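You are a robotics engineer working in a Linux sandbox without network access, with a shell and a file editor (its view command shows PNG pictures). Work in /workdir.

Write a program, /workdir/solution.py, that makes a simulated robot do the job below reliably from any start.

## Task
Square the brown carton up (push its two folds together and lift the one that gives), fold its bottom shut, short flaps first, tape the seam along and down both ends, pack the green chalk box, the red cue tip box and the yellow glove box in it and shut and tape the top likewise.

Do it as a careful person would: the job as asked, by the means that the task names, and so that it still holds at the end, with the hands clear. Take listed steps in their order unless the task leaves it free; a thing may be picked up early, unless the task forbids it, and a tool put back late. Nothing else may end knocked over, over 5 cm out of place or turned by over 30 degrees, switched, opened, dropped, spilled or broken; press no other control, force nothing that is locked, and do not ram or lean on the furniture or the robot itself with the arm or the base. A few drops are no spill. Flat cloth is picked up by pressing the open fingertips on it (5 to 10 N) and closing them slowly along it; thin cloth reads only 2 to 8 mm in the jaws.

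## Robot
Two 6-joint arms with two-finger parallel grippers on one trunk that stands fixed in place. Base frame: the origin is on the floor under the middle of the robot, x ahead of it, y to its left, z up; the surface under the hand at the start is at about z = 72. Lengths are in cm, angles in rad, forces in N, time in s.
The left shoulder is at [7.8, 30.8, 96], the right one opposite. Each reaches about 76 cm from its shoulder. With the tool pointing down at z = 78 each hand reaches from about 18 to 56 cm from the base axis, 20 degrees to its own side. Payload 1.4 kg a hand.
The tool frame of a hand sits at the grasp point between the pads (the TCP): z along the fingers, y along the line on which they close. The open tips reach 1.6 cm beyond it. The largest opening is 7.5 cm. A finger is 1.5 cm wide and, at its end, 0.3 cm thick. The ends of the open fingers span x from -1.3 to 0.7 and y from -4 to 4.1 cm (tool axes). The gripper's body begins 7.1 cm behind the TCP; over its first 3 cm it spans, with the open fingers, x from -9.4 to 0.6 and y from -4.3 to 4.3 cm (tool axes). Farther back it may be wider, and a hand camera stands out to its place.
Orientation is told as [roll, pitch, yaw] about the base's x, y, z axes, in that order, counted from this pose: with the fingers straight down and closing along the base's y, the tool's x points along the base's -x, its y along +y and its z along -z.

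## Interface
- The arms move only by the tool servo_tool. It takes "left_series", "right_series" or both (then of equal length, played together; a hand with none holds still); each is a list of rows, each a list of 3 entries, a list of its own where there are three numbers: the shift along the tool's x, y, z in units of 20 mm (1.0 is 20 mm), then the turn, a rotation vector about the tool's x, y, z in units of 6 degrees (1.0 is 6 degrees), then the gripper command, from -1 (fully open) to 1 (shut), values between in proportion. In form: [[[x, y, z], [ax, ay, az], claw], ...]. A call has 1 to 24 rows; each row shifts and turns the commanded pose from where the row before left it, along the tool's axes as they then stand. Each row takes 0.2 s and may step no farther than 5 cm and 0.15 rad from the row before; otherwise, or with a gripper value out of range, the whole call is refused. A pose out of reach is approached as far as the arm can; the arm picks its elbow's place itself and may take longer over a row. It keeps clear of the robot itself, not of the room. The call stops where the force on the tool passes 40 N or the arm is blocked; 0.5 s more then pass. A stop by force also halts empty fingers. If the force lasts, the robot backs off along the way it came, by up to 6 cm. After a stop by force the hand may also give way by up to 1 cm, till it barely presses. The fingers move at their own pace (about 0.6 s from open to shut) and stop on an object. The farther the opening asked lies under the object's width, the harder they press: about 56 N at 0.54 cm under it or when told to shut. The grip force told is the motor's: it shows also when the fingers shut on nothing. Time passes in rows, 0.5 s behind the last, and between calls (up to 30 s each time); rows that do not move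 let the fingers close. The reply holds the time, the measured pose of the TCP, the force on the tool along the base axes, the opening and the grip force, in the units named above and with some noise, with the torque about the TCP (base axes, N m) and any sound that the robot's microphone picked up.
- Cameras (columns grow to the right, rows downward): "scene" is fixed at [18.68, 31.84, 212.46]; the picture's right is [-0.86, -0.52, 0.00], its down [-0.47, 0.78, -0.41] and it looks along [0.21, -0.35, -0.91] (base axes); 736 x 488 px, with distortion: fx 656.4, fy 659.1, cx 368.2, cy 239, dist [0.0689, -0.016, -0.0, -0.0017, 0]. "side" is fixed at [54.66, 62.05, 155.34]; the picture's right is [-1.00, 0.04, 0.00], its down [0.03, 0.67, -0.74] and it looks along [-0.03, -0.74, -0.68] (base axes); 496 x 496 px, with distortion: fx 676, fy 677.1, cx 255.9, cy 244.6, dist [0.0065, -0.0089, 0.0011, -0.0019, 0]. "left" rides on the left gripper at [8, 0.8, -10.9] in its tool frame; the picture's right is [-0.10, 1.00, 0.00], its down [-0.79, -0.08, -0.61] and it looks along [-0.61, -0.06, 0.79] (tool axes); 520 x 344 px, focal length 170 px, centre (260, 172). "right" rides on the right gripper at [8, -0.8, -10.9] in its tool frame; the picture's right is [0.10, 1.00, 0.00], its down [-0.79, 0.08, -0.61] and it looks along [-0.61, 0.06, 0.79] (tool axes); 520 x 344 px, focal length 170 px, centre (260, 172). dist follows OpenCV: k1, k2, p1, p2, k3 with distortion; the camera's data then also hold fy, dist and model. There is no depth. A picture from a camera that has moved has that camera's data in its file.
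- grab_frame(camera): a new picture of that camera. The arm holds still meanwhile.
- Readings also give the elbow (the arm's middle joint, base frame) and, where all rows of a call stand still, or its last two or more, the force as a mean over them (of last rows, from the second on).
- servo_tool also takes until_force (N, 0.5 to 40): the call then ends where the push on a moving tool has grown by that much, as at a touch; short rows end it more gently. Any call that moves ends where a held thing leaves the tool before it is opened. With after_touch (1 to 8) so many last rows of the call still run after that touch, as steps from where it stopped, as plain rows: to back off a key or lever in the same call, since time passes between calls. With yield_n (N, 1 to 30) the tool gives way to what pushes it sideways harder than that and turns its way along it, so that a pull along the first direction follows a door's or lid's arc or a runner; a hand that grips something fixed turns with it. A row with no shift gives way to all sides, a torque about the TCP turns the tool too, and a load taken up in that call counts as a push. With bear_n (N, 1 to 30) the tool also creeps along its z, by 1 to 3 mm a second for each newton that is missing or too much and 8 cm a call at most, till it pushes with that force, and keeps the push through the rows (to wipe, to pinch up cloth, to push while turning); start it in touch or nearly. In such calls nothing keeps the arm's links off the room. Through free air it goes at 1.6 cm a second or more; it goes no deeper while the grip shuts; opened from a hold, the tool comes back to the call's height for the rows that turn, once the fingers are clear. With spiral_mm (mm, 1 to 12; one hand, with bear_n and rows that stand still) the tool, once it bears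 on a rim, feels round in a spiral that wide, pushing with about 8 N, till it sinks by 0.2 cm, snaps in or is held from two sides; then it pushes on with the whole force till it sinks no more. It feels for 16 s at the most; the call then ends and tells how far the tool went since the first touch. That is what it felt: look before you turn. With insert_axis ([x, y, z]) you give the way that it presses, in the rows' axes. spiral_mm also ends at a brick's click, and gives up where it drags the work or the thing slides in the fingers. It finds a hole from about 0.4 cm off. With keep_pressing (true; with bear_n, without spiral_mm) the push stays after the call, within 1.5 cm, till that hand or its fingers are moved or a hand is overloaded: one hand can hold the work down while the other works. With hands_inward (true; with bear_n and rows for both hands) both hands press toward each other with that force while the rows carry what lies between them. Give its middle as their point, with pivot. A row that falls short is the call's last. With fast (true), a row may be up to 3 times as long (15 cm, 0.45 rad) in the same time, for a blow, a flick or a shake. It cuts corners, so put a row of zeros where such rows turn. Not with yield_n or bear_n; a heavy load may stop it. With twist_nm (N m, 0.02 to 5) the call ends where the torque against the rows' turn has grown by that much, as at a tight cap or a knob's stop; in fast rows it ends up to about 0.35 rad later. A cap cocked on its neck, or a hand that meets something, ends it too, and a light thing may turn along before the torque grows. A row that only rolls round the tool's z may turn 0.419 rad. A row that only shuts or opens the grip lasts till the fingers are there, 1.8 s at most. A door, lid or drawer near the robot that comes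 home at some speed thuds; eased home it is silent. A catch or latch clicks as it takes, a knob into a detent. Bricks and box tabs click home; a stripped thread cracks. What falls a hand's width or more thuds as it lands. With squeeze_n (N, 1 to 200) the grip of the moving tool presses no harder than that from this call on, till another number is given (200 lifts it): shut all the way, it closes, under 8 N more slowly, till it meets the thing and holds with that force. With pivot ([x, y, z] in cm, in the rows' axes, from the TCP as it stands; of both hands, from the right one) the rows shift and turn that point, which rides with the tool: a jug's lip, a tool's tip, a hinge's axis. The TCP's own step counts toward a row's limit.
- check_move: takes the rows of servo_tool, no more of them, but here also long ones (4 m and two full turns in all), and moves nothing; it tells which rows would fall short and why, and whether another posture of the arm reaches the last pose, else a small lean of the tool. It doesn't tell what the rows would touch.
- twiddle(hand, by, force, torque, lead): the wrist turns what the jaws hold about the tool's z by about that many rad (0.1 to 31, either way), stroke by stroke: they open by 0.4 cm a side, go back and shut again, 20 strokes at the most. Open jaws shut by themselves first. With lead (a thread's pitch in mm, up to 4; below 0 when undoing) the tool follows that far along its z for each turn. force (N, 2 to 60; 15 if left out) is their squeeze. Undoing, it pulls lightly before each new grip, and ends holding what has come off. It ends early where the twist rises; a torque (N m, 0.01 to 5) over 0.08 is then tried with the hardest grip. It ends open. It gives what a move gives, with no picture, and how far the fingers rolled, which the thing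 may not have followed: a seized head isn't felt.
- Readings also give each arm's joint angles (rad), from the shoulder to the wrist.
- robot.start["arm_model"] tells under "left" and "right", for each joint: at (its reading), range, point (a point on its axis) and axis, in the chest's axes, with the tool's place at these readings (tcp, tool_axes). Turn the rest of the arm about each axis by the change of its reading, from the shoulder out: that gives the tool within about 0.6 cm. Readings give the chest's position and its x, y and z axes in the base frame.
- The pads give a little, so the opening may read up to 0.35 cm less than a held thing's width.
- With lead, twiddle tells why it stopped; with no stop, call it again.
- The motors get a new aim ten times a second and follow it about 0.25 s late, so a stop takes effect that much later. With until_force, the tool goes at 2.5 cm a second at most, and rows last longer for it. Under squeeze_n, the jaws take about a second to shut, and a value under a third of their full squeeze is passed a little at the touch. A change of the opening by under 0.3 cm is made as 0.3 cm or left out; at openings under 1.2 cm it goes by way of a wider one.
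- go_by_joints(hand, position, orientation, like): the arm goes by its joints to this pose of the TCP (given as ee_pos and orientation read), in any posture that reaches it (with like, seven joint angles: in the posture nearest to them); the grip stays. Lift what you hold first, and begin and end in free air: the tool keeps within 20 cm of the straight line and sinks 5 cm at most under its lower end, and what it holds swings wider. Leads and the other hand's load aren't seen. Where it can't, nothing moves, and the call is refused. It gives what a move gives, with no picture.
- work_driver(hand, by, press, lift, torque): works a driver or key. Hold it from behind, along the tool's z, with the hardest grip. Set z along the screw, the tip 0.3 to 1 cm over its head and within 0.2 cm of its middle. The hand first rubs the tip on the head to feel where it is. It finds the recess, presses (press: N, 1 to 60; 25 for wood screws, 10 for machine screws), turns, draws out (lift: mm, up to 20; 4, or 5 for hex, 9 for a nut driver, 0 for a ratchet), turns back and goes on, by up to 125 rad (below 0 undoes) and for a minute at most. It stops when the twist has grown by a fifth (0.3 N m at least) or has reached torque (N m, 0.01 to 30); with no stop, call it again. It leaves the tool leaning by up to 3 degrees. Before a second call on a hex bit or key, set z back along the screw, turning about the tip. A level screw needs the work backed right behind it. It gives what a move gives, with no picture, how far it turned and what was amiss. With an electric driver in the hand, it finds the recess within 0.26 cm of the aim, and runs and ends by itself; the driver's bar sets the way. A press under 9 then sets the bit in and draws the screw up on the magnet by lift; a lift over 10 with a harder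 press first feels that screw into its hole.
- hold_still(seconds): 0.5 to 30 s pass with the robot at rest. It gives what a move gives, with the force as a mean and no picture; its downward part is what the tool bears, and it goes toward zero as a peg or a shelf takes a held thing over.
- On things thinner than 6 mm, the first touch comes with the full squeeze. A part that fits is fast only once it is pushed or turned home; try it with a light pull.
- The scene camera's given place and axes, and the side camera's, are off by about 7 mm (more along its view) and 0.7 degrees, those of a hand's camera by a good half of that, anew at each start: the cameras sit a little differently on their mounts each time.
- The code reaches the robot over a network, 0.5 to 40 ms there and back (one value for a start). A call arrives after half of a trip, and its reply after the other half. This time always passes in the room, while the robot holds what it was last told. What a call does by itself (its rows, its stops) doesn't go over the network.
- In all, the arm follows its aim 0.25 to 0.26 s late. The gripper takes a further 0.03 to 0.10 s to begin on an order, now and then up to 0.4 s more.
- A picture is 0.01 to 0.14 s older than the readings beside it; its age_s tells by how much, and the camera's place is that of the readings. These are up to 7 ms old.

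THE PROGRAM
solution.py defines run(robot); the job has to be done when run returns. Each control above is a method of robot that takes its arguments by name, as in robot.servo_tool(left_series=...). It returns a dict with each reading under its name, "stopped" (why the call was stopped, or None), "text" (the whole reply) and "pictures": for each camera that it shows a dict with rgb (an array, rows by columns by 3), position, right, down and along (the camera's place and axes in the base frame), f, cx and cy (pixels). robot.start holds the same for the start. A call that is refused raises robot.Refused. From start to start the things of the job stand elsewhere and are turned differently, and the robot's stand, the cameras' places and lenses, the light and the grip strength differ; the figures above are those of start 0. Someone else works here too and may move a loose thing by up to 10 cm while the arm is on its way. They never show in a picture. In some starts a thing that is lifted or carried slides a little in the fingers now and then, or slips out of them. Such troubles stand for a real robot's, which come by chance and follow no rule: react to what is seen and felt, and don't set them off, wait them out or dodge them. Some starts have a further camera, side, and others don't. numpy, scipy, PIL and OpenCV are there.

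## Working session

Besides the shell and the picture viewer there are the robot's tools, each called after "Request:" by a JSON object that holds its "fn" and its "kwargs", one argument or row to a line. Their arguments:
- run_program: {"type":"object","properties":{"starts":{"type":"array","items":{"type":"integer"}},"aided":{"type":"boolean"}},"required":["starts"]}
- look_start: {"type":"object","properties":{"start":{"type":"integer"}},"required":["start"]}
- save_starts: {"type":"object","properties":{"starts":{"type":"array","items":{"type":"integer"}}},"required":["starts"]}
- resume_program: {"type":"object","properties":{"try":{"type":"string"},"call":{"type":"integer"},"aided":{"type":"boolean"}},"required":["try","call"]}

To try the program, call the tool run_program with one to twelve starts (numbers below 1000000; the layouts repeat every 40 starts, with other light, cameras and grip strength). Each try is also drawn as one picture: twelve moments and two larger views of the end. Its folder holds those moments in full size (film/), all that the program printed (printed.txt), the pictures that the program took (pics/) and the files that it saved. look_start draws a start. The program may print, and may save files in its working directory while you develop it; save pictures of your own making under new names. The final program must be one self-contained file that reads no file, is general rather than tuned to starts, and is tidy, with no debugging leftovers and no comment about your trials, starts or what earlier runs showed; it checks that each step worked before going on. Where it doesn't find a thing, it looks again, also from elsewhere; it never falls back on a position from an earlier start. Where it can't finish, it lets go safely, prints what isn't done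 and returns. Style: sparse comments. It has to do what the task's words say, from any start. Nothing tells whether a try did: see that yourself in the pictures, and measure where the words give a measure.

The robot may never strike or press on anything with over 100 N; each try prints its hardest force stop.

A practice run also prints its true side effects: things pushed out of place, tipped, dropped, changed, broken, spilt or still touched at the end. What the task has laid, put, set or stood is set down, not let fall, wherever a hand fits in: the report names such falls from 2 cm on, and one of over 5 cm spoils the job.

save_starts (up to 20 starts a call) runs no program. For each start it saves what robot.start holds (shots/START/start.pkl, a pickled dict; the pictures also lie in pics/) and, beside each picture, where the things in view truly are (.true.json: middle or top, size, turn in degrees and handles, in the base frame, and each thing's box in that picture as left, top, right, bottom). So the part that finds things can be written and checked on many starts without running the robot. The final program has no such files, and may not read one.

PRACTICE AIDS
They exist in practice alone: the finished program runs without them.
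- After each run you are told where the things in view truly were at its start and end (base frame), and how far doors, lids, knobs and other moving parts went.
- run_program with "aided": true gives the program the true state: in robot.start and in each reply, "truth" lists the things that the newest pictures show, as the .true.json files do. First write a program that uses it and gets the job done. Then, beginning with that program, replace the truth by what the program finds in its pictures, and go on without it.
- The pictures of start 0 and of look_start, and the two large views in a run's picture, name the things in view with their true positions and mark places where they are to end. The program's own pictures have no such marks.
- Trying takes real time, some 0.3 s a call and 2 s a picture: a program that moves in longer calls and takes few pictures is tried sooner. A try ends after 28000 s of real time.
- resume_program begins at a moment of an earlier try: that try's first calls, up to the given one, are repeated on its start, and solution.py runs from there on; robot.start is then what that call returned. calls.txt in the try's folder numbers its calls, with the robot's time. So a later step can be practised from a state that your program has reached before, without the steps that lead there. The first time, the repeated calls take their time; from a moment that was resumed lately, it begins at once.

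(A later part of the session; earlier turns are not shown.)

```bash
cd /workdir; cat src/f_steps.py | sed -n 1,400p
```

```text
# ---------------------------------------------------------------- opening the carton

# A step as planned: the least room it leaves, where the hands begin, the action, and the room that a lone hand takes.
Plan = namedtuple('Plan', 'room ready act sweep cost', defaults=(NOTHING, 0))
FREE = Way(force=0 * Z)


def lone(options, ready, act):
    return Plan(options.room[0], ready, act, np.vstack([hulls[0] for hulls in options.hulls]), options.cost[0])


def better(plans):
    return max(plans, key=lambda plan: worth(plan.room) - plan.cost)


def dragging(carton, goal, blocks):
    """Both hands press on the flat carton and draw it toward a pose."""
    options, tracks = {}, {}
    poses, up = [carton.but(x) for x in [carton.x[:3]] + carton.toward(goal, 4)], 15 * np.sin(carton.x[3] * DEG) * Z
    for h, along in (('left', (-8, -3, 2)), ('right', (12, 17, 22))):
        R = tacky(cone(-Z, (15, 35, 55), 8))
        i, s, t = combinations(range(len(R)), along, (-3.5, 3.5))
        spots = np.c_[s, t, np.interp(s, [-11, 4], [.8, 1.3])]
        tracks[h] = R[i], [tcp(place(pose.at, pose.axes, spots), R[i], -Z) for pose in poses]
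        options[h] = rate(h, [Stage(P + 1.2 * Z, R[i], blocks, 0, -9 * Z) for P in tracks[h][1][::2]],
                          .03 * abs(s - 7.5 + 12 * -SIDE[h]) + R[i, 2, 2] + 1)
    *picks, spare = pair(options['left'], options['right'], [(k, k) for k in range(3)])
    tracks = {h: (tracks[h][0][i], np.array(tracks[h][1])[:, i]) for h, i in zip(HANDS, picks)}

    def act(arms):
        arms.move(step=1, **{h: Way(P[0] + Z) for h, (_, P) in tracks.items()})
        arms.move(step=.4, **{h: Way(P[0], force=-9 * Z) for h, (_, P) in tracks.items()})
        arms.move(step=.7, **{h: [Way(q, force=-9 * Z + 4.5 * (q - p) / max(norm(q - p), .5)) for p, q in zip(P, P[1:])]
                              for h, (_, P) in tracks.items()})
        arms.move(**{h: [Way(force=-6 * Z), Way(P[-1] + Z, force=0 * Z), Way(P[-1] + 4 * Z + up)] for h, (_, P) in tracks.items()})
        return poses[-1]

    return Plan(spare, {h: Way(P[0] + 3 * Z + up, R, 0) for h, (R, P) in tracks.items()}, act)


def near_fold(carton, angle):
    e = carton.axes[:, 0]
    return carton.at + 11 * e + .4 * Z + 15 * tilted(e, Z, angle)


def strength(h, P, R, push):
    """How hard a hand can push before its joints lag too far."""
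    return MOST_LEAD / norm(spring(h, chain(h, joints(h, P, R)[0]), push + 0 * P), axis=-1)


def shoved(carton):
    return carton.but(carton.x[:2] + 1.8 * carton.axes[:2, 0])


def squaring(flat, blocks, higher=0, squeeze=32):
    """The left fingertips shove the carton against the right ones, and these lift the fold that gives.

    That takes least force with the tips' leading edges level with the creases. So the tips stand on the table, leaning
    as far as puts those edges there, and the right ones then stay in the notch that opens at their fold."""
    carton, (e, t, _) = shoved(flat), flat.axes.T
    L = cone(-Z, (25, 35, 45, 55), 24)
    lead, low, vague = nose(L, e, .8)
    far = carton.at - 11 * e + low[:, None] * Z - lead
    bears = strength('left', far, L, e) + 5
    stop = rate('left', [Stage(far - 3.8 * e + Z, L, blocks), Stage(far - e + Z, L, blocks + carton.but(85, 3).blocks(), 0, 24 * e)],
                10 * np.maximum(abs(low - .38) - .06, 0) + 8 * vague + np.maximum(squeeze - bears, 0) / 3)
    lean, side, roll = combinations((12, 18, 24, 30, 36), np.arange(-40, 41, 10), np.arange(0, 360, 15))
    R = {a: frame(tilted(tilted(-Z, -e, np.interp(a, [20, 60], [1, 0]) * (lean - 12) + 12), t, side), x=tilted(-t, -e, roll))
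         for a in (2, 14, 20, 30, 40, 55, 70, 82)}
    lead, over, vague = nose(R[2], -e, 1.3)
    close, edge = carton.at + 26 * e + over[:, None] * Z - lead, apply(np.swapaxes(R[2], 1, 2), lead)
    P = {a: near_fold(carton, a) - .2 * Z * (a > 25) - apply(R[a], edge) for a in R}
    pushes = strength('right', P[14], R[14], -e)
    lift = rate('right', [Stage(close + .8 * Z, R[2], blocks), Stage(P[14], R[14], blocks, 0, -28 * e)]
                + [Stage(P[a], R[a], blocks) for a in (40, 82)],
                8 * vague + 10 * np.maximum(abs(over - .92 - higher) - .05, 0) + abs(side) / 100
                + np.maximum(squeeze - pushes, 0) / 3)
    i, j, spare = pair(stop, lift, [(0, 0)] + [(1, k) for k in range(4)])
    first, folds = {'left': L[i], 'right': R[2][j]}, {'left': far[i], 'right': close[j]}
    feet, squeeze = {'left': far[i] - 3.8 * e, 'right': close[j]}, min(squeeze, bears[i], pushes[j])

    def act(arms):
        def given():
            tips = [p + Q @ (first[h].T @ (carton.at + s * e - folds[h])) for h, s in (('left', -11), ('right', 26))
                    for p, Q in [arms.pose(h)]]
            return 37 - norm(tips[0] - tips[1])

        def press(up, left, right):
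            arms.move(step=.5, left=Way(force=left * e - 6 * Z), right=Way(start + up * Z, force=-right * (e + .08 * Z)))

        def arc(*stations):
            pushes = [f * unit(carton.at - 11 * e - near_fold(carton, a)) for a, f in stations]
            arms.move(step=1, left=[Way(force=-.9 * (push @ e) * e - 5 * Z) for push in pushes],
                      right=[Way(P[a][j] + start - close[j], R[a][j], force=push) for (a, _), push in zip(stations, pushes)])

        arms.move(step=1, **{h: Way(p + 1.6 * Z) for h, p in feet.items()})
        arms.move(step=.3, **{h: Way(p + .1 * Z, force=-4 * Z) for h, p in feet.items()})
        error = {h: arms.pose(h)[0] - p for h, p in feet.items()}
        if max(abs(error[h][2]) for h in HANDS) > 1.2:
            raise Trouble('a fingertip has not come down on the table')
        shove = far[i] + error['left'] * Z + (error['right'] @ e) * e
        arms.move(step=.4, left=[Way(shove, force=4 * e - 4.5 * Z), Way(force=11 * e - 5 * Z)], right=[Way(), Way(force=-3 * e - 4 * Z)])
        start = arms.pose('right')[0] - .5 * e
        arms.move(left=Way(force=13 * e - 5 * Z), right=Way(start, force=-13 * e - 4 * Z))
        before = given()
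        if before > 3.5:
            raise Trouble('a fingertip has slipped over its fold')
        press(1.5, 15, 17)
        press(3, 20, 24)
        more = [np.clip(37 - norm(arms.read[h + '_force']), 0, max(squeeze - 24, 0)) for h in HANDS]
        press(3, 20 + more[0], 24 + more[1])
        arms.wait(2.5)
        arc((20, 22), (30, 15), (40, 12))
        if not 1.4 < given() - before < 6:
            arms.move(step=1, left=[Way(), FREE], right=[Way(start + .5 * Z, first['right'], force=-10 * e), FREE])
            raise Trouble('the folds do not give')
        arc((55, 9), (70, 7), (82, 5))
        arms.wait(3)
        arc((70, 2), (55, 1), (40, 0))
        arms.move(left=Way(far[i] - 2.3 * e + 3 * Z, force=0 * Z), right=Way(P[30][j] + 3.5 * e, R[40][j]))
        return carton.but(30, 3)

    cost = stop.cost[stop.index == i][0] + lift.cost[lift.index == j][0]
    corners = np.array([near_fold(carton, a) - 12.55 * t for a in range(25, 70, 4)])
    return Plan(min(spare, max(2.2 - .6 * cost, -1), 2 * distance(corners, [PLATE]).min() - 1), {h: Way(feet[h] + 4 * Z, first[h], 0) for h in HANDS}, act)


def on_end_wall(carton, R, angle, gap):
    """The TCP for a finger that leans on the near end wall, or on the fold above it while the wall overhangs."""
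    e = carton.axes[:, 0]
    finger = np.maximum(angle, np.arctan2(-R[..., 2, 2], -R[..., 2] @ e) / DEG)
    return tcp(near_fold(carton, angle) - 1.8 * tilted(e, Z, finger) + gap * tilted(-Z, e, finger), R)


def overfolding(carton, blocks):
    """The left hand pins a flap while the right one pushes the walls past square, so that they stay square."""
    (e, t, _), rest = carton.axes.T, min(carton.x[3], 80)
    L, off = near(frame(t - Z, x=e), 32)
    i, along = combinations(range(len(L)), (-2, 1, 4))
    L, pins = L[i], tcp(carton.at + along[:, None] * e - 11.2 * t + .4 * Z, L[i], -Z)
    walls = blocks + carton.but(rest, 3).blocks()
    pin = rate('left', [Stage(pins + 1.2 * Z - 5 * L[..., 2], L, walls),
                        Stage(pins + 1.2 * Z, L, walls + carton.but(137, 3).blocks(), 0, -10 * Z)], off[i] + abs(along - 1) / 15)
    lean, side, roll = combinations((9, 20, 30), np.arange(-30, 31, 10), (-15, 0, 15, 30, 45))
    R = frame(tilted(tilted(-Z, -e, lean), t, side), x=tilted(-t, -e, roll))
    push = rate('right', [Stage(on_end_wall(carton, R, a, gap), R, blocks + carton.but(a, 3).blocks())
                          for a, gap in ((rest, 3), (90, 2), (112, 2), (135, 2))], lean / 60 + abs(side) / 50 + abs(roll) / 90)
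    i, j, spare = pair(pin, push, [(0, 0)] + [(1, k) for k in range(4)])
    L, pin, R = L[i], pins[i], R[j]

    def arc(angles, force):
        return [Way(on_end_wall(carton, R, a, .5), force=force * tilted(Z, -e, max(a, 90))) for a in angles]

    def act(arms):
        arms.move(step=1.2, left=Way(pin + Z), right=Way(on_end_wall(carton, R, rest, 1)))
        arms.move(step=.4, left=Way(pin, force=-10 * Z))
        arms.move(step=1.2, right=arc(np.linspace(rest + 5, 135, 12), 3))
        arms.wait(6)
        arms.move(step=1.5, right=arc(range(125, 74, -10), 0) + [Way(on_end_wall(carton, R, 75, 3) + 2 * Z)])
        arms.move(left=[Way(pin + Z, force=0 * Z), Way(pin + Z - 5 * L[:, 2])])
        return carton.but(87, 3)

    return Plan(spare, {'left': Way(pin + Z - 5 * L[:, 2], L, 0), 'right': Way(on_end_wall(carton, R, rest, 3), R, 0)}, act)


def carry(arms, h, ways):
    """Pinch a flap at the first way, take it through the others and let go."""
    arms.move(step=1.5, **{h: ways[0]})
    arms.grip(h, 0, 25)
    if arms.width(h) > 1.5:
        raise Trouble('the fingers have not closed on the flap')
    arms.move(step=1, swing=.06, **{h: ways[1:-2]})
    arms.move(step=.5, swing=.05, **{h: ways[-2:]})
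    arms.grip(h, 3.5)
    arms.withdraw(h)


def standing_up(carton, goal, blocks, safe):
    """One hand takes an end flap, tips the carton up, bottom uppermost, and drags it square toward the goal.

    With the fingers' linkage uppermost the hand has to lean far, or that would run into the flap above."""
    (e, t, _), plans = carton.axes.T, []
    corners = SIGNS[:, 1:] * [11.4, 12.55, 7.7] @ carton.axes.T
    edges = np.vstack([(corners + corners[np.arange(8) ^ k]) / 2 for k in (0, 1, 2, 4)])
    for h in HANDS:
        g, whole = SIDE[h], wrap(goal[2] - carton.x[2], 180)
        yaws = np.unique(np.r_[whole * np.linspace(0, 1, 6), (whole - 180 * np.sign(whole)) * np.linspace(0, 1, 6)])
        k, yaw, share, aside = combinations(range(5), yaws, (1, .5, 0), (0, -4, 4))
        lean, flip = vec(30, 45, 60, 60, 68)[k], vec(1, 1, 1, -1, -1)[k]
        R = frame(tilted(-Z, t, lean), y=flip[:, None] * e)
        pinch = g * 11 * e + 7 / np.tan(carton.x[3] * DEG) * e - 9.6 * t - .7 * Z
        end = carton.at + share[:, None] * (vec(*goal[:2], TABLE) - carton.at) + aside[:, None] * t
        drag = g * np.cross(heading(carton.x[2] + yaw), Z)

        def pose(angle, at, up):
            Q = turn(Z, yaw * np.clip((angle - 40) / 50, 0, 1)) @ turn(-e, angle)
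            return at + (12.55 * np.sin(angle * DEG) + 7.7 * np.cos(angle * DEG) + up) * Z, Q

        poses = [pose(a, carton.at + (end - 4 * drag - carton.at) * a / 90, max(a - 78, 0) / 8) for a in range(0, 91, 10)]
        poses += [pose(90, end - 4 * drag, 0), pose(90, end + 2 * drag, 0)]
        P, Rs = [m + Q @ pinch for m, Q in poses], [Q @ R for _, Q in poses]
        swept = np.concatenate([place(m, Q, edges) for m, Q in poses[2::2] + poses[-1:]], 1)
        cost = (norm(end[:, :2] - goal[:2], axis=1) / 2 + abs(wrap(yaw - whole, 180)) / 8 + vec(.5, 0, .5, 2, 1.5)[k]
                + 15 * intrusion(swept, blocks[1:] + [PLATE]) + 30 * np.maximum(-safe(swept[:, -len(edges):]), 0))
        options = rate(h, [Stage(P[0] - 7 * R[..., 2], R, blocks + carton.blocks(), 5)]
                       + [Stage(P[n], Rs[n], blocks) for n in (0, 3, *range(5, 12))], cost, 1)
        i = options.index[0]
        ways = [Way(p[i], Q[i]) for p, Q in zip(P, Rs)]

        def act(arms, h=h, ways=ways, x=(*end[i, :2], goal[2] + wrap(yaw[i] - whole, 180))):
            carry(arms, h, ways)
            return carton.tipped().but(x)

        plans.append(lone(options, {h: Way(ways[0].p - 7 * R[i, :, 2], R[i], 5)}, act))
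    return better(plans)


def shifting(carton, goal, blocks, safe):
    """One hand takes a standing flap and drags the carton toward the goal, at last in the way that squares it."""
    plans, whole, goal = [], wrap(goal[2] - carton.x[2], 180), vec(*goal[:2], TABLE)
    flaps = [k for k in range(4) if abs(carton.x[4 + k]) < 25]
    squares = 0 if carton.upright or carton.x[4:6].min() > 30 else -1 if carton.x[3] > 5 else 1
    for h in HANDS:
        for k in flaps:
            d = carton.side(k)[0]
            lean, flip, share, turned = combinations(np.arange(-60, 61, 15), (1, -1), (1, .6, .3, 0), np.linspace(0, 1, 5))
            R = frame(tilted(-Z, np.cross(d, Z), lean), y=flip[:, None] * d)
            pinch = tcp(carton.on_flap(k, carton.x[4 + k], 4.5, .1)[0], R) - carton.at
            end, yaw = carton.at + share[:, None] * (goal - carton.at), whole * turned
            drag = turn(Z, yaw) @ np.cross(d, Z) * squares * (1.5 if k < 2 else -1)
            poses = [(carton.at + (end - 4 * drag - carton.at) * u, turn(Z, yaw * u)) for u in np.linspace(0, 1, 5)]
            poses += [(end + u * drag, turn(Z, yaw)) for u in (0, 1.5)]
            P, Rs = [m + apply(Q, pinch) for m, Q in poses], [Q @ R for _, Q in poses]
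            passed = [np.c_[m[:, :2], carton.x[2] + bearing(Q[..., 0])] for m, Q in poses[1:]]
            cost = (norm(end - goal, axis=1) / 2 + abs(yaw - whole) / 8 + abs(lean) / 60 + 2 * abs(squares) * (k < 2)
                    + 15 * carton.meeting(passed, blocks[1:] + [UNDER_PLATE]) + 30 * np.maximum(-safe(carton.outline(passed[-1])), 0))
            options = rate(h, [Stage(P[0] - back * R[..., 2], R, blocks + carton.blocks(), 4.5) for back in (5, 0)]
                           + [Stage(P[n], Rs[n], blocks) for n in (2, 4, 6)], cost, 1)
            i = options.index[0]
            ways = [Way(p[i], Q[i]) for p, Q in zip(P, Rs)]

            def act(arms, h=h, ways=ways, x=(*end[i, :2], carton.x[2] + yaw[i])):
                carry(arms, h, ways)
                return carton.but(x)

            plans.append(lone(options, {h: Way(ways[0].p - 5 * R[i, :, 2], R[i], 4.5)}, act))
    if not plans:
        raise Trouble('no flap stands up to drag the carton by')
    return better(plans)


# ---------------------------------------------------------------- folding and taping

def bend(arms, h, carton, k, at, first=0, backed=True):
    """Push a flap in along its arc, as hard as its crease asks for; the other hand bears against that."""
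    d, force = carton.side(k)[0], 4
    for angle in np.linspace(first, 90, 2 + int(85 - first) // 15)[1:]:
        way, face, along = at(angle), tilted(d, Z, angle), tilted(Z, -d, angle)
        push = -face if way.force is None else way.force
        for _ in range(4):
            arms.move(step=.7, **{h: way._replace(force=force * push), OTHER[h]: Way(force=-force * backed * (push @ d) * d)})
            off, before = arms.pose(h)[0] - arms.goal(h)[0], force
            behind = 5.5 * np.arctan2(-off @ push, 5.5 + off @ along)
            force = np.clip(force + .8 * behind / arms.give(h, unit(push)) / (push @ push), 1, 12)
            if behind < .8 or force < before + 1:
                break
        if behind > (1 if angle > 70 else 1.8) or norm(off) > 3.5:
            raise Trouble('a flap does not go down')
        carton.x[4 + k] = max(carton.x[4 + k], angle - 45)


def spreading(carton, blocks):
    """The fingertips bend both long flaps outward a little, since one that leans in bars the short flaps' way."""
    R, options, found = cone(-Z, (0, 15, 30, 45)), {}, {}
    i, along = combinations(range(len(R)), (-6, 0, 6))
    R, walls = R[i], blocks + carton.blocks()
    for h, k in zip(HANDS, (2, 3)):
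        d = carton.side(k)[0]
        P = tcp(carton.on_flap(k, 0, 5.3, -.3)[0] + along[:, None] * carton.side(0)[0], R, d)
        stages = [Stage(P - 1.8 * d + up * Z, R, walls) for up in (5, 0)] + [Stage(P + 2 * d, R, blocks)]
        options[h], found[h] = rate(h, stages, R[:, 2, 2] + 1 + abs(along) / 20), (P, d)
    *picks, spare = pair(options['left'], options['right'], [(0, 0), (1, 1)])

    def at(out, up=0, force=0):
        return {h: Way(P[i] + out * d + up * Z, R[i], 0, force * d) for (h, (P, d)), i in zip(found.items(), picks)}

    def act(arms):
        for station in (-1.8,), (0,), (2, 0, 3), (2, 0, 3), (-1.8,), (-1.8, 5):
            arms.move(step=.8, rows=5, **at(*station))

    return Plan(spare, at(-1.8, 5), act)


def over_end(carton, k, R, aside, angle, opening=7.5, gap=.2):
    """The TCP for the inner finger to push short flap k; past 90 degrees the jaws straddle the end wall."""
    d, crease = carton.side(k)
    y = R[..., 1] * np.sign(R[..., 1] @ d)[..., None]
    aside = np.cross(d, Z) * np.asarray(aside)[..., None]
    if angle > 90:
        return tcp(crease + (.4 + gap) * d - 3.5 * Z + aside - y * opening / 2 + y * Z * opening, R)
    point = carton.on_flap(k, angle, np.interp(angle, [0, 90], [6, 5.3]), gap + .4)[0]
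    return tcp(point + aside + y * (opening / 2 + .3 * np.cos(angle * DEG)), R)


def folding_shorts(carton, blocks):
    """Each hand folds a short flap in, and then both clamp them far past flat, so that they stay down.

    The right hand steadies the carton for the first flap, and that flap, held between the walls, keeps it square."""
    options, found, end = {}, {}, {'left': 0, 'right': 1}
    walls, steady = blocks + carton.blocks()[6:8], carton.x[5] < 12
    for h, k in end.items():
        d = carton.side(k)[0]
        side, lean, flip, aside = combinations(np.arange(-40, 41, 5), (0, 8, 16), (1, -1), range(-3, 4))
        square = turn(d, side) @ frame(-Z, y=flip[:, None] * d)
        R = turn(np.cross(Z, d), lean) @ square
        pinch = tcp(carton.on_flap(k, 0, 4.5, .2)[0], square)
        stages = [Stage(over_end(carton, k, R, aside, *at), R, walls, 7.5)
                  for at in ((0, 7.5, 2.5), (45, 7.5, 1), (90, 7.5, .5), (150, 2.6, 0))]
        if h == 'right':
            stages += [Stage(pinch - back * square[..., 2], square, walls, 4) for back in (0, 5)]
        options[h], found[h] = rate(h, stages, (lean + 12 * abs(aside)) / 50 + abs(side) / 80), (R, aside, square, pinch)
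    *picks, spare = pair(options['left'], options['right'], [(0, 5), (2, 4), (3, 4), (3, 0), (3, 2), (3, 3), (2, 2)])
    found = {h: [column[i] for column in found[h]] for h, i in zip(HANDS, picks)}
    square, pinch = found['right'][2:]

    def at(h, angle, opening=7.5, gap=.2, up=0):
        R, aside = found[h][:2]
        return Way(over_end(carton, end[h], R, aside, angle, opening, gap) + up * Z, R, opening)

    def push(arms, h, backed):
        arms.move(step=1.2, **{h: at(h, 0, gap=.8)})
        bend(arms, h, carton, end[h], partial(at, h), 0, backed)
        arms.move(step=.6, **{h: [at(h, 110, 7.5, 1.8, 1.5)._replace(force=-5 * Z), at(h, 110, 6.2, .2, 1.2)]})
        if (arms.pose(h)[0] - arms.goal(h)[0])[2] > 1.5:
            raise Trouble('the fingers do not get over an end wall')

    def act(arms):
        if steady:
            arms.move(step=1.2, right=Way(pinch))
            arms.grip('right', 0, 30)
        push(arms, 'left', steady)
        if steady:
            arms.grip('right', 4)
            wait = at('right', 0, gap=2.5)
            arms.move(right=[Way(pinch - 5 * square[:, 2]), wait._replace(p=wait.p - 3 * wait.R[:, 2]), wait])
        push(arms, 'right', True)
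        arms.move(step=.6, **{h: at(h, 125, 5.6, .2)._replace(force=-3 * Z) for h in HANDS})
        arms.move(rows=6, **{h: at(h, 150, 2.6, 0)._replace(force=0 * Z) for h in HANDS})
        arms.wait(6)
        arms.move(rows=4, **{h: at(h, 125, 6, 1) for h in HANDS})
        arms.move(step=1, **{h: [at(h, 90), at(h, 90, up=4)] for h in HANDS})
        return carton.but([92, 92], 4)

    return Plan(spare, {'left': at('left', 0, gap=2.5), 'right': Way(pinch - 5 * square[:, 2], square, 4) if steady
                        else at('right', 0, gap=2.5)}, act)


def folding_long(carton, k, blocks):
    """One hand folds a long flap down and holds it there; the other one backs the opposite wall.

    The finger leans over the flap's edge and so bears down on it, since a level push would tip the carton."""
    h, (d, _), rest = HANDS[k - 2], carton.side(k), np.clip(carton.x[4 + k], -20, 60)
    R, S = cone(-Z, (0, 10, 20, 30, 40, 50)), cone(-Z, (15, 30, 45, 60, 75))
    wall = carton.side(k ^ 1)[1] - .4 * d - 1.5 * Z

    def at(R, back, angle, gap=.2):
        R = turn(np.cross(Z, d), back * np.clip((angle - 15) / 75, 0, 1)) @ R
        (point, face), along = carton.on_flap(k, angle, 5.3, gap), tilted(Z, -d, angle)
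        less, out, more = (jut(R, face, along, span)[..., None] for span in (1, 2.2, 2.8))
        return Way(tcp(point + out * face, R), R, 0, -face - (more - less) / 1.8 * along)

    i, back = combinations(range(len(R)), (0, 20, 40))
    R, slope = R[i], -at(R, 0, 0).force[i, 2]
    push = rate(h, [Stage(*at(R, back, a, gap)[:2], blocks + carton.but(a, 4 + k).blocks())
                    for a, gap in ((rest, 3.5), (rest, 1.2), (60, 1.2), (90, 1.2))],
                R[:, 2, 2] + 1 + back / 80 + 10 * np.maximum(abs(slope - .85) - .25, 0))
    backs = rate(OTHER[h], [Stage(tcp(wall - gap * d, S, d), S, blocks + carton.blocks()) for gap in (3.5, 1)], (S[:, 2, 2] + 1) / 2)
    i, j, spare = pair(push, backs, [(0, 0), (1, 1), (2, 1), (3, 1)])
    hand, S = partial(at, R[i], back[i]), S[j]
    stop = tcp(wall, S, d)

    def act(arms):
        arms.move(step=1.2, **{h: Way(hand(rest, .8).p), OTHER[h]: Way(stop)})
        carton.x[4 + k] = max(rest, 20)
        try:
            bend(arms, h, carton, k, hand, rest)
        except Trouble:
            if carton.x[4 + (k ^ 1)] < 30:
                carton.x[4:6] = 75
            raise
        arms.wait(6)
        arms.move(step=1, **{h: [hand(a, gap)._replace(force=0 * Z) for a, gap in ((75, .2), (60, .2), (45, .2), (30, .2), (25, 2.5))]})
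        arms.move(**{OTHER[h]: Way(stop - 3 * d)})
        return carton.but(50, 4 + k)

    return Plan(spare, {h: hand(rest, 3.5), OTHER[h]: Way(stop - 3.5 * d, S, 0)}, act)
```

```bash
cd /workdir; cat src/f_steps.py | sed -n 400,690p
```

```text
# In the gun's axes: its weight's centre, balls round it, and the pose of the hand that holds it.
BALANCE = vec(-2.5, -1.2, 2)
GUN_BALLS = vec([10.4, -5.9, 2.9, 3.1], [6.2, -2.8, 2.9, 4], [-17.7, -2.6, 2.9, 2], [-12.7, -2.6, 2.9, 2],
                *(np.r_[2.9 * Z + 2.9 * heading(a), 3.6] for a in range(0, 360, 60)))
HOLD = vec(-9, -2.6, 2.3), frame(tilted(-Z, X, 20), x=X)


def gun_load(hold):
    p, R = hold
    return Load(4.6, (BALANCE - p) @ R, np.c_[(GUN_BALLS[:, :3] - p) @ R, GUN_BALLS[:, 3]])


def taping(carton, blocks, hold=HOLD):
    """The left hand holds the flaps down while the gun goes up the far end, along the seam and down the near end."""
    u, v, top = carton.side(0)[0], carton.side(2)[0], carton.at + carton.top * Z
    roller, shut = (ROLLER - hold[0]) @ hold[1], blocks + carton.but([90] * 4, 4).blocks()

    def gun(along, up, pitch, forward=0, down=0):
        point, R = top + along * u + up * Z, frame(-v, x=tilted(-u, -Z, pitch)) @ hold[1]
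        return Way(point - R @ roller, R, None, forward * u - down * Z, point)

    path = ((-15, 1, 84), (-14.5, -3.3, 84), (-12.5, 1.6, 84), (-5, 1.6, 78), (0, 1.6, 68), (4, 1.6, 60), (9, 1.6, 50),
            (13, 1, 46), (12.6, -3, 46), (12.6, -3, 64), (15.5, -3, 64), (16.5, 7, 64))
    right = rate('right', [Stage(*gun(*at)[:2], blocks + [PLATE], 2, 0 * Z, gun_load(hold).balls) for at in path])
    twist, lean, flip = combinations(np.arange(-40, 41, 10), np.arange(-50, 51, 10), (1, -1))
    across = heading(bearing(v) + twist)
    A, B = frame(tilted(-Z, np.cross(across, Z), lean), y=flip[:, None] * across), tacky(cone(-Z, (25, 35, 45, 55)))
    a, b = tcp(top + 7 * u, A, -Z), tcp(top + 2 * u + 5.5 * v, B, -Z)
    beside = rate('left', [Stage(b + 3 * Z, B, shut), Stage(b + 1.2 * Z, B, shut, 0, -20 * Z)], B[:, 2, 2] + 1, 200)
    j, _, second = pair(beside, right, [(0, 3), (0, len(path) - 1)] + [(1, k) for k in range(3, len(path))])
    B, b, swing = B[j], b[j], rotvec(np.swapaxes(A, 1, 2) @ B[j])
    both = rate('left', [Stage(a + 6.5 * Z, A, shut, 6), Stage(a + 1.2 * Z, A, shut, 6, -16 * Z)]
                + [Stage(a + k * (b - a) + 3 * Z, A @ turn(swing, k / DEG), shut) for k in (.25, .5, .75)],
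                abs(twist) / 50 + abs(lean) / 80 + (abs(A[:, 2, 0]) > .55) + norm(swing, axis=1) / 4, 150)
    i, _, first = pair(both, right, [(0, 0), (0, 3), (2, 3), (3, 3), (4, 3)] + [(1, k) for k in range(4)])
    A, a, slant = A[i], a[i], np.cos(twist[i] * DEG)
    wide = np.clip((17.3 - 15 * np.sin(carton.x[6:].min() * DEG)) / slant, 5, 7.5)

    def act(arms):
        def roll(*places):
            arms.move(step=.6, right=[gun(*at) for at in places])
            p, R = arms.pose('right')
            return (p + R @ roller - top) @ np.array([u, Z]).T

        arms.move(step=.7, left=[Way(a + 2 * Z), Way(a, None, 5 / slant, -4 * Z), Way(force=-16 * Z)])
        if arms.pose('left')[0][2] > a[2] + 1.5:
            raise Trouble('the long flaps do not go down')
        wall = roll((-14.5, -3.3, 84), (-12.6, -3.3, 84), (-12.6, -3.3, 84, 4.5), (-12.6, -.8, 84, 4.5))[0]
        for height in np.arange(0, 3.7, .4):
            along, up = roll((-12.6, height, 84, 4.5))
            if along > wall + 1.1:
                break
        level = roll((along + .5, up, 82, 0, 4), (along + .5, up, 82, 0, 7))[1]
        if level < -.3:
            raise Trouble('the roller has not come up onto the carton')
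        level = np.clip(level, .8, 2.2)
        roll((-5, level, 78, 1, 7))
        arms.move(left=[Way(a + 3 * Z + v, force=0 * Z), Way(b + 2.5 * Z, B, 0)])
        arms.move(step=.6, left=[Way(b, force=-3 * Z), Way(force=-20 * Z)])
        roll((9, level, 50, 1, 7), (11, level, 46, 1, 5), (12.4, level, 46, 0, 3), (13.2, level - .6, 46, 0, 1),
             (13, level - 2, 46, 0, 1), (12.6, level - 2.2, 46, -4.5), (12.6, level - 4.6, 46, -4.5, 1))
        roll(*((12.7, level - 4.6, pitch, -4.5, 1) for pitch in (52, 58, 64)))
        carton.x[6:] = 90
        roll((15.5, level - 4.6, 64))
        with suppress(Trouble):
            arms.move(left=Way(b + 3 * Z, force=0 * Z))
            arms.move(step=1.5, right=gun(16.5, 7, 64))

    return Plan(min(first, second), {'left': Way(a + 7 * Z, A, wide), 'right': gun(*path[0])}, act)


def taking(gun, blocks):
    R, P = gun.axes @ HOLD[1], gun.at + gun.axes @ HOLD[0]
    options = rate('right', [Stage(P + 7 * Z, R, blocks, 6.5), Stage(P + .6 * Z, R, blocks, 6.5), Stage(P, R, blocks[1:], 6.5),
                             Stage(P + 9 * Z, R, blocks + [PLATE], 2, 0 * Z, gun_load(HOLD).balls)])

    def act(arms):
        arms.move(step=1.5, right=Way(P + 1.5 * Z))
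        arms.move(step=.5, right=Way(P))
        if arms.pose('right')[0][2] > P[2] + 1.3:
            raise Trouble('a finger has come down on the gun')
        arms.grip('right', 0)
        if not 1.2 < arms.width('right') < 2.6:
            raise Trouble('the fingers have not closed on the handle')
        arms.load['right'] = gun_load(HOLD)._replace(thing=gun, origin=Way(P, R, 5))
        arms.move(step=1, right=Way(P + 9 * Z))

    return lone(options, {'right': Way(P + 7 * Z, R, 6.5)}, act)


def press_and_drag(arms, h, p, shift, force=7):
    arms.move(step=1, **{h: Way(p + .8 * Z)})
    arms.move(step=.4, **{h: Way(p, force=-3 * Z)})
    if arms.pose(h)[0][2] < p[2] - 1.3:
        raise Trouble('the fingertip has missed what it was to press on')
    arms.move(step=.9, **{h: [Way(force=-force * Z), Way(force=force * (.45 * unit(shift) - Z)), Way(p + shift)]})
    arms.move(**{h: [Way(force=-5 * Z), Way(p + shift + .7 * Z, force=0 * Z), Way(p + shift + 3 * Z)]})


def astray(gun, poses, goal, blocks):
    """The cost of a way on which the gun meets things or does not come to the goal."""
    return (norm(gun.middle(poses[-1]) - gun.middle(goal), axis=1) / 2 + ((poses[-1][:, 2] - goal[2]) / 20) ** 2
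            + 20 * gun.meeting(poses, blocks[1:], .5))


def nudging(gun, goal, blocks):
    """Two fingertips press on the roll and drag the gun toward a pose."""
    way, out, lean, share, turned = combinations(np.arange(0, 360, 22.5), (0, 3.3, -3.3), (-28, -14, 0, 14, 28),
                                                 (1, .85, .7, .5, .25), (1, .6, .2))
    R = frame(tilted(-Z, heading(way), lean), x=heading(way))
    press = tcp(out[:, None] * heading(way) + 5.4 * Z, R, -Z)
    poses = [gun.x + u * np.c_[share, share, turned] * (goal - gun.x) for u in np.linspace(0, 1, 5)]
    Q = [turn(Z, x[:, 2] - gun.x[2]) for x in poses]
    P, R = [x * [1, 1, 0] + TABLE * Z + apply(q, press) for x, q in zip(poses, Q)], [q @ R for q in Q]
    options = rate('right', [Stage(P[0] + 3 * Z, R[0], blocks + gun.blocks(), 6)]
                   + [Stage(P[k], R[k], blocks, 6, -8 * Z) for k in (0, 2, 4)],
                   astray(gun, poses, goal, blocks) + abs(out) / 3 + abs(lean) / 40, 1)
    ways = [Way(p[options.index[0]], r[options.index[0]]) for p, r in zip(P, R)]

    def act(arms):
        arms.move(step=1, right=Way(ways[0].p + Z))
        arms.move(step=.4, right=ways[0]._replace(force=-8 * Z))
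        arms.move(step=.8, swing=.06, right=[b._replace(force=-8 * Z + 3 * (b.p - a.p) / max(norm(b.p - a.p), 1))
                                             for a, b in zip(ways, ways[1:])])
        arms.move(right=[Way(force=-5 * Z), Way(ways[-1].p + Z, force=0 * Z), Way(ways[-1].p + 3 * Z)])
        return gun.but(poses[-1][options.index[0]])

    return lone(options, {'right': Way(ways[0].p + 3 * Z, ways[0].R, 6)}, act)


def hauling(gun, goal, blocks):
    """Where two have no room, one fingertip presses on the roller or the roll's rim; the gun trails it and turns as it must."""
    spots, R = np.vstack([ROLLER + 2.6 * Z, 4.2 * heading(np.arange(0, 360, 45)) + 5.4 * Z]), tacky(cone(-Z, (0, 20, 35, 50), 12))
    k, way, far = combinations(range(len(spots)), np.arange(0, 360, 22.5), (3, 5, 8))
    start, shift, arm = gun.at + spots[k] @ gun.axes.T, far[:, None] * heading(way), (spots[k] - BALANCE) @ gun.axes.T * [1, 1, 0]
    yaw = gun.x[2] + np.cross(arm, shift)[:, 2] / ((arm * arm).sum(1) + 49) / DEG
    poses = np.c_[(start + shift - apply(spin(2, yaw * DEG), spots[k]))[:, :2], yaw]
    under = np.maximum(3 - (abs(poses[:, :2] - PLATE[0, :2]) - PLATE[1:3].sum(0)[:2]).max(1), 0) * (goal[0] > gun.x[0] + 4)
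    cost = astray(gun, [poses], goal, blocks) + 2 * under + 4
    rows = np.arange(len(k)).reshape(len(spots), -1)
    j, i = combinations(np.take_along_axis(rows, cost[rows].argsort(1)[:, :6], 1).ravel(), range(len(R)))
    R, P, shift, poses = R[i], tcp(start[j], R[i], -Z), shift[j], poses[j]
    options = rate('right', [Stage(P + 2.5 * Z, R, blocks), Stage(P + Z, R, blocks + gun.blocks(), 0, -8 * Z),
                             Stage(P + shift, R, blocks, 0, -8 * Z), Stage(P + shift + 2.5 * Z, R, blocks)], cost[j] + 2 * R[:, 2, 2], 1)
    i = options.index[0]

    def act(arms):
        press_and_drag(arms, 'right', P[i], shift[i])
        return gun.but(poses[i])

    return lone(options, {'right': Way(P[i] + 2.5 * Z, R[i], 0)}, act)


# The stations of the axle: along the carton, above the table, the carton's tilt, and the push downward.
SWING = (5, 12.3, 0, 0), (6, 17.5, 20, 0), (7, 21.8, 60, 0), (6.5, 21.5, 90, 0), (5.5, 16.6, 90, 0)
TOPPLE = ((-4.6, 16, 0, 0), (-4.6, 16, 0, 2), (-12, 16.1, 26, 2), (-17, 14.4, 44, 1), (-20.3, 11.8, 60, 0), (-21.5, 7.5, 79, 0),
          (-13, 6.3, 84, 0), (-13, 4.3, 90, 0))


def rolling(carton, blocks):
    """Two fingertips hold the carton by its long walls, like an axle, and roll it on by a quarter turn.

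    From its flaps it is lifted and swings onto an end wall; from there it is tipped over that wall's edge."""
    u, v, options, found = carton.axes[:, 0], -carton.axes[:, 1], {}, {}
    path, long, high = (SWING, 11.4, 9.1) if isinstance(carton, Standing) else (TOPPLE, 9.1, 11.4)
    body = block((high - path[0][1]) * Z - path[0][0] * u, long * u, 7.8 * v, high * Z)

    def axle(station):
        return carton.at + station[0] * u + station[1] * Z

    def hand(R, follow, out, station, gap):
        R = turn(v, follow * station[2]) @ R
        return tcp(axle(station) + (7.8 + gap) * out, R, -out), R

    for h in HANDS:
        out = -SIDE[h] * v
        aside, lean, roll, follow = combinations(np.arange(-55, 56, 11), (-20, -12, 0, 8), np.arange(0, 360, 15), (-.4, 0, .3))
        R = turn(out, roll) @ frame(-out, x=Z) @ spin(1, lean * DEG) @ spin(0, aside * DEG)
        stages = [Stage(*hand(R, follow, out, station, gap), blocks + [body @ turn(v, station[2]).T + np.outer((1, 0, 0, 0), axle(station))],
                        0, -14 * out * (gap < 3)) for gap, stations in ((1, path), (3, (path[0], path[-1]))) for station in stations]
        cost = abs(aside) / 100 + abs(lean + 12) / 20 + abs(follow) - follow / 2
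        options[h], found[h] = rate(h, stages, cost, 100), (R, follow, out)
    *picks, spare = pair(options['left'], options['right'], [(k, k) for k in range(len(path))])
    found = {h: (R[i], follow[i], out) for (h, (R, follow, out)), i in zip(found.items(), picks)}

    def at(station, force, gap=0):
        return {h: Way(*hand(R, follow, out, station, gap), 0, -force * out - station[3] * Z) for h, (R, follow, out) in found.items()}

    def act(arms):
        arms.move(step=1, **at(path[0], 0, .5))
        for station in path:
            arms.move(step=.7, rows=3, **at(station, 14))
            if sum((arms.goal(h)[0] - arms.pose(h)[0]) @ found[h][2] for h in HANDS) > 2.2:
                raise Trouble('the carton has slipped from the fingertips')
        arms.move(step=.7, **at(path[-1], 0, 3))
        return carton.tipped()

    return Plan(spare, at(path[0], 0, 3), act)


# ---------------------------------------------------------------- the boxes

def sliding(box, goal, blocks):
    """A fingertip presses on a box and drags it; it presses behind the middle lest the box tip over."""
    shift, plans = vec(*goal[:2], TABLE) - box.at, []
    pull, R = unit(shift), tacky(cone(-Z, (0, 20, 35, 45, 55, 65), 24))
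    P = tcp(box.at + box.height * Z - 1.3 * box.axes[:, 1] * np.clip(2 * pull @ box.axes[:, 1], -1, 1), R, -Z)
    for h in HANDS:
        options = rate(h, [Stage(P + 2.5 * Z, R, blocks), Stage(P + Z, R, blocks + box.blocks(), 0, -7 * Z)]
                       + [Stage(P + u * shift, R, blocks, 0, -7 * Z + 3 * pull) for u in (.5, 1)], 2 * R[:, 2, 2] + 2, 1)
        i = options.index[0]

        def act(arms, h=h, p=P[i]):
            press_and_drag(arms, h, p, shift, box.pressure)
            return box.but(goal[:2])

        plans.append(lone(options, {h: Way(P[i] + 2.5 * Z, R[i], 0)}, act))
    return better(plans)


def grasps(box, flip, lean, offset):
    """Poses of a hand that takes a box by its long sides."""
    along = flip[:, None] * box.axes[:, 0]
    return box.at + (box.height - .2) * Z + offset[:, None] * along, frame(tilted(-Z, along, lean), x=along)


def picking(options, h, box, p, R, then):
    """The plan for picking a box up; its action tells the hand and what is to follow."""
    def act(arms):
        arms.move(step=1.2, **{h: Way(p)})
        arms.grip(h, 0, 15)
        if not 2.3 < arms.width(h) < 6.3:
            raise Trouble(f'the fingers have not closed on the {box.name}')
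        spine = (box.at + box.height / 2 * Z - p + np.outer((-1, 0, 1), box.axes[:, 0]) * (box.size[0] / 2 - 2)) @ R
        arms.load[h] = Load(1.5, spine[1], np.c_[spine, [3.1] * 3], box, Way(p, R, 7.5))
        arms.move(step=1.5, **{h: Way(p + 6 * Z)})
        return h, *then

    return lone(options, {h: Way(p + 5 * Z, R, 7.5)}, act)


def lifting(box, goal, blocks):
    """A hand takes a box up so that it can set it down at the goal."""
    flip, turned, lean, offset = combinations((1, -1), (0, 180), np.arange(-40, 41, 10), (-2, 0, 2))
    (grasp, G), Q, plans = grasps(box, flip, lean, offset), turn(Z, goal[2] + turned - box.x[2]), []
    P, R = vec(*goal[:2], TABLE) + apply(Q, grasp - box.at), Q @ G
    for h in HANDS:
        options = rate(h, [Stage(p + up * Z, r, blocks, 7.5) for p, r in ((grasp, G), (P, R)) for up in (0, 7)],
                       abs(lean) / 30 + abs(offset) / 8, 1)
        i = options.index[0]
        plans.append(picking(options, h, box, grasp[i], G[i], [Way(P[i], R[i], 7.5)]))
    return better(plans)


# How far from the middle line and how high each box is to lie: two side by side, and the third across them.
SLOTS = {'green': (3.1, .8), 'red': (-3.1, .8), 'yellow': (0, 3.8)}


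def packing(carton, box, blocks):
    """A hand takes a box up so that it can lower it into the carton."""
    u, v, (aside, floor), plans = carton.side(0)[0], carton.side(2)[0], SLOTS[box.paint], []
    choices = (((-40, -30, -20, -10, 0, 10), (-2.5, 0, 2.5), (-2.4, -1.2, 0, 1.2, 2.4), (0, .5, 1)) if aside
               else ((-5, 0, 10), (2.9, 3.5), (0,), (0, 1)))
    flip, way, lean, offset, along, slant = combinations((1, -1), (1, -1), *choices)
    b, down = way[:, None] * (u if aside else v), tilted(-Z, np.sign(aside) * v, 10 if aside else 0)
    (grasp, G), R = grasps(box, flip, lean, offset), frame(tilted(down, b, lean), x=b)
    centre = apply(np.swapaxes(G, 1, 2), box.at + box.height / 2 * Z - grasp)
    slot = carton.at + aside * v + along[:, None] * u + (floor + box.height / 2 + (.9 if aside else .5)) * Z + .3 * b * (not aside)
    rise = down / down[2] - (slant * np.tan(lean * DEG))[:, None] * b
    heights = np.linspace(0, 19 - floor, 6)
    P = [slot + k * rise - apply(R, centre) for k in heights]
    corners = np.stack([slot + k * rise + end * box.size[0] / 2 * b for k in heights[:-1] for end in (1, -1)], 1)
    cost = (abs(lean) / 30 + abs(offset) / 8 + abs(along) / 5
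            + 30 * np.maximum((1 if aside else .4) - distance(corners, carton.blocks()[:8]).min(1), 0))
    walls = blocks + carton.blocks()[:8]
    for h in HANDS:
        options = rate(h, [Stage(grasp + up * Z, G, walls, 7.5) for up in (5, 0)]
                       + [Stage(p, R, walls, box.size[1]) for p in P], cost, 1)
        i = options.index[0]
        plans.append(picking(options, h, box, grasp[i], G[i], [[Way(p[i], R[i]) for p in P[::-1]]]))
    return better(plans)
```

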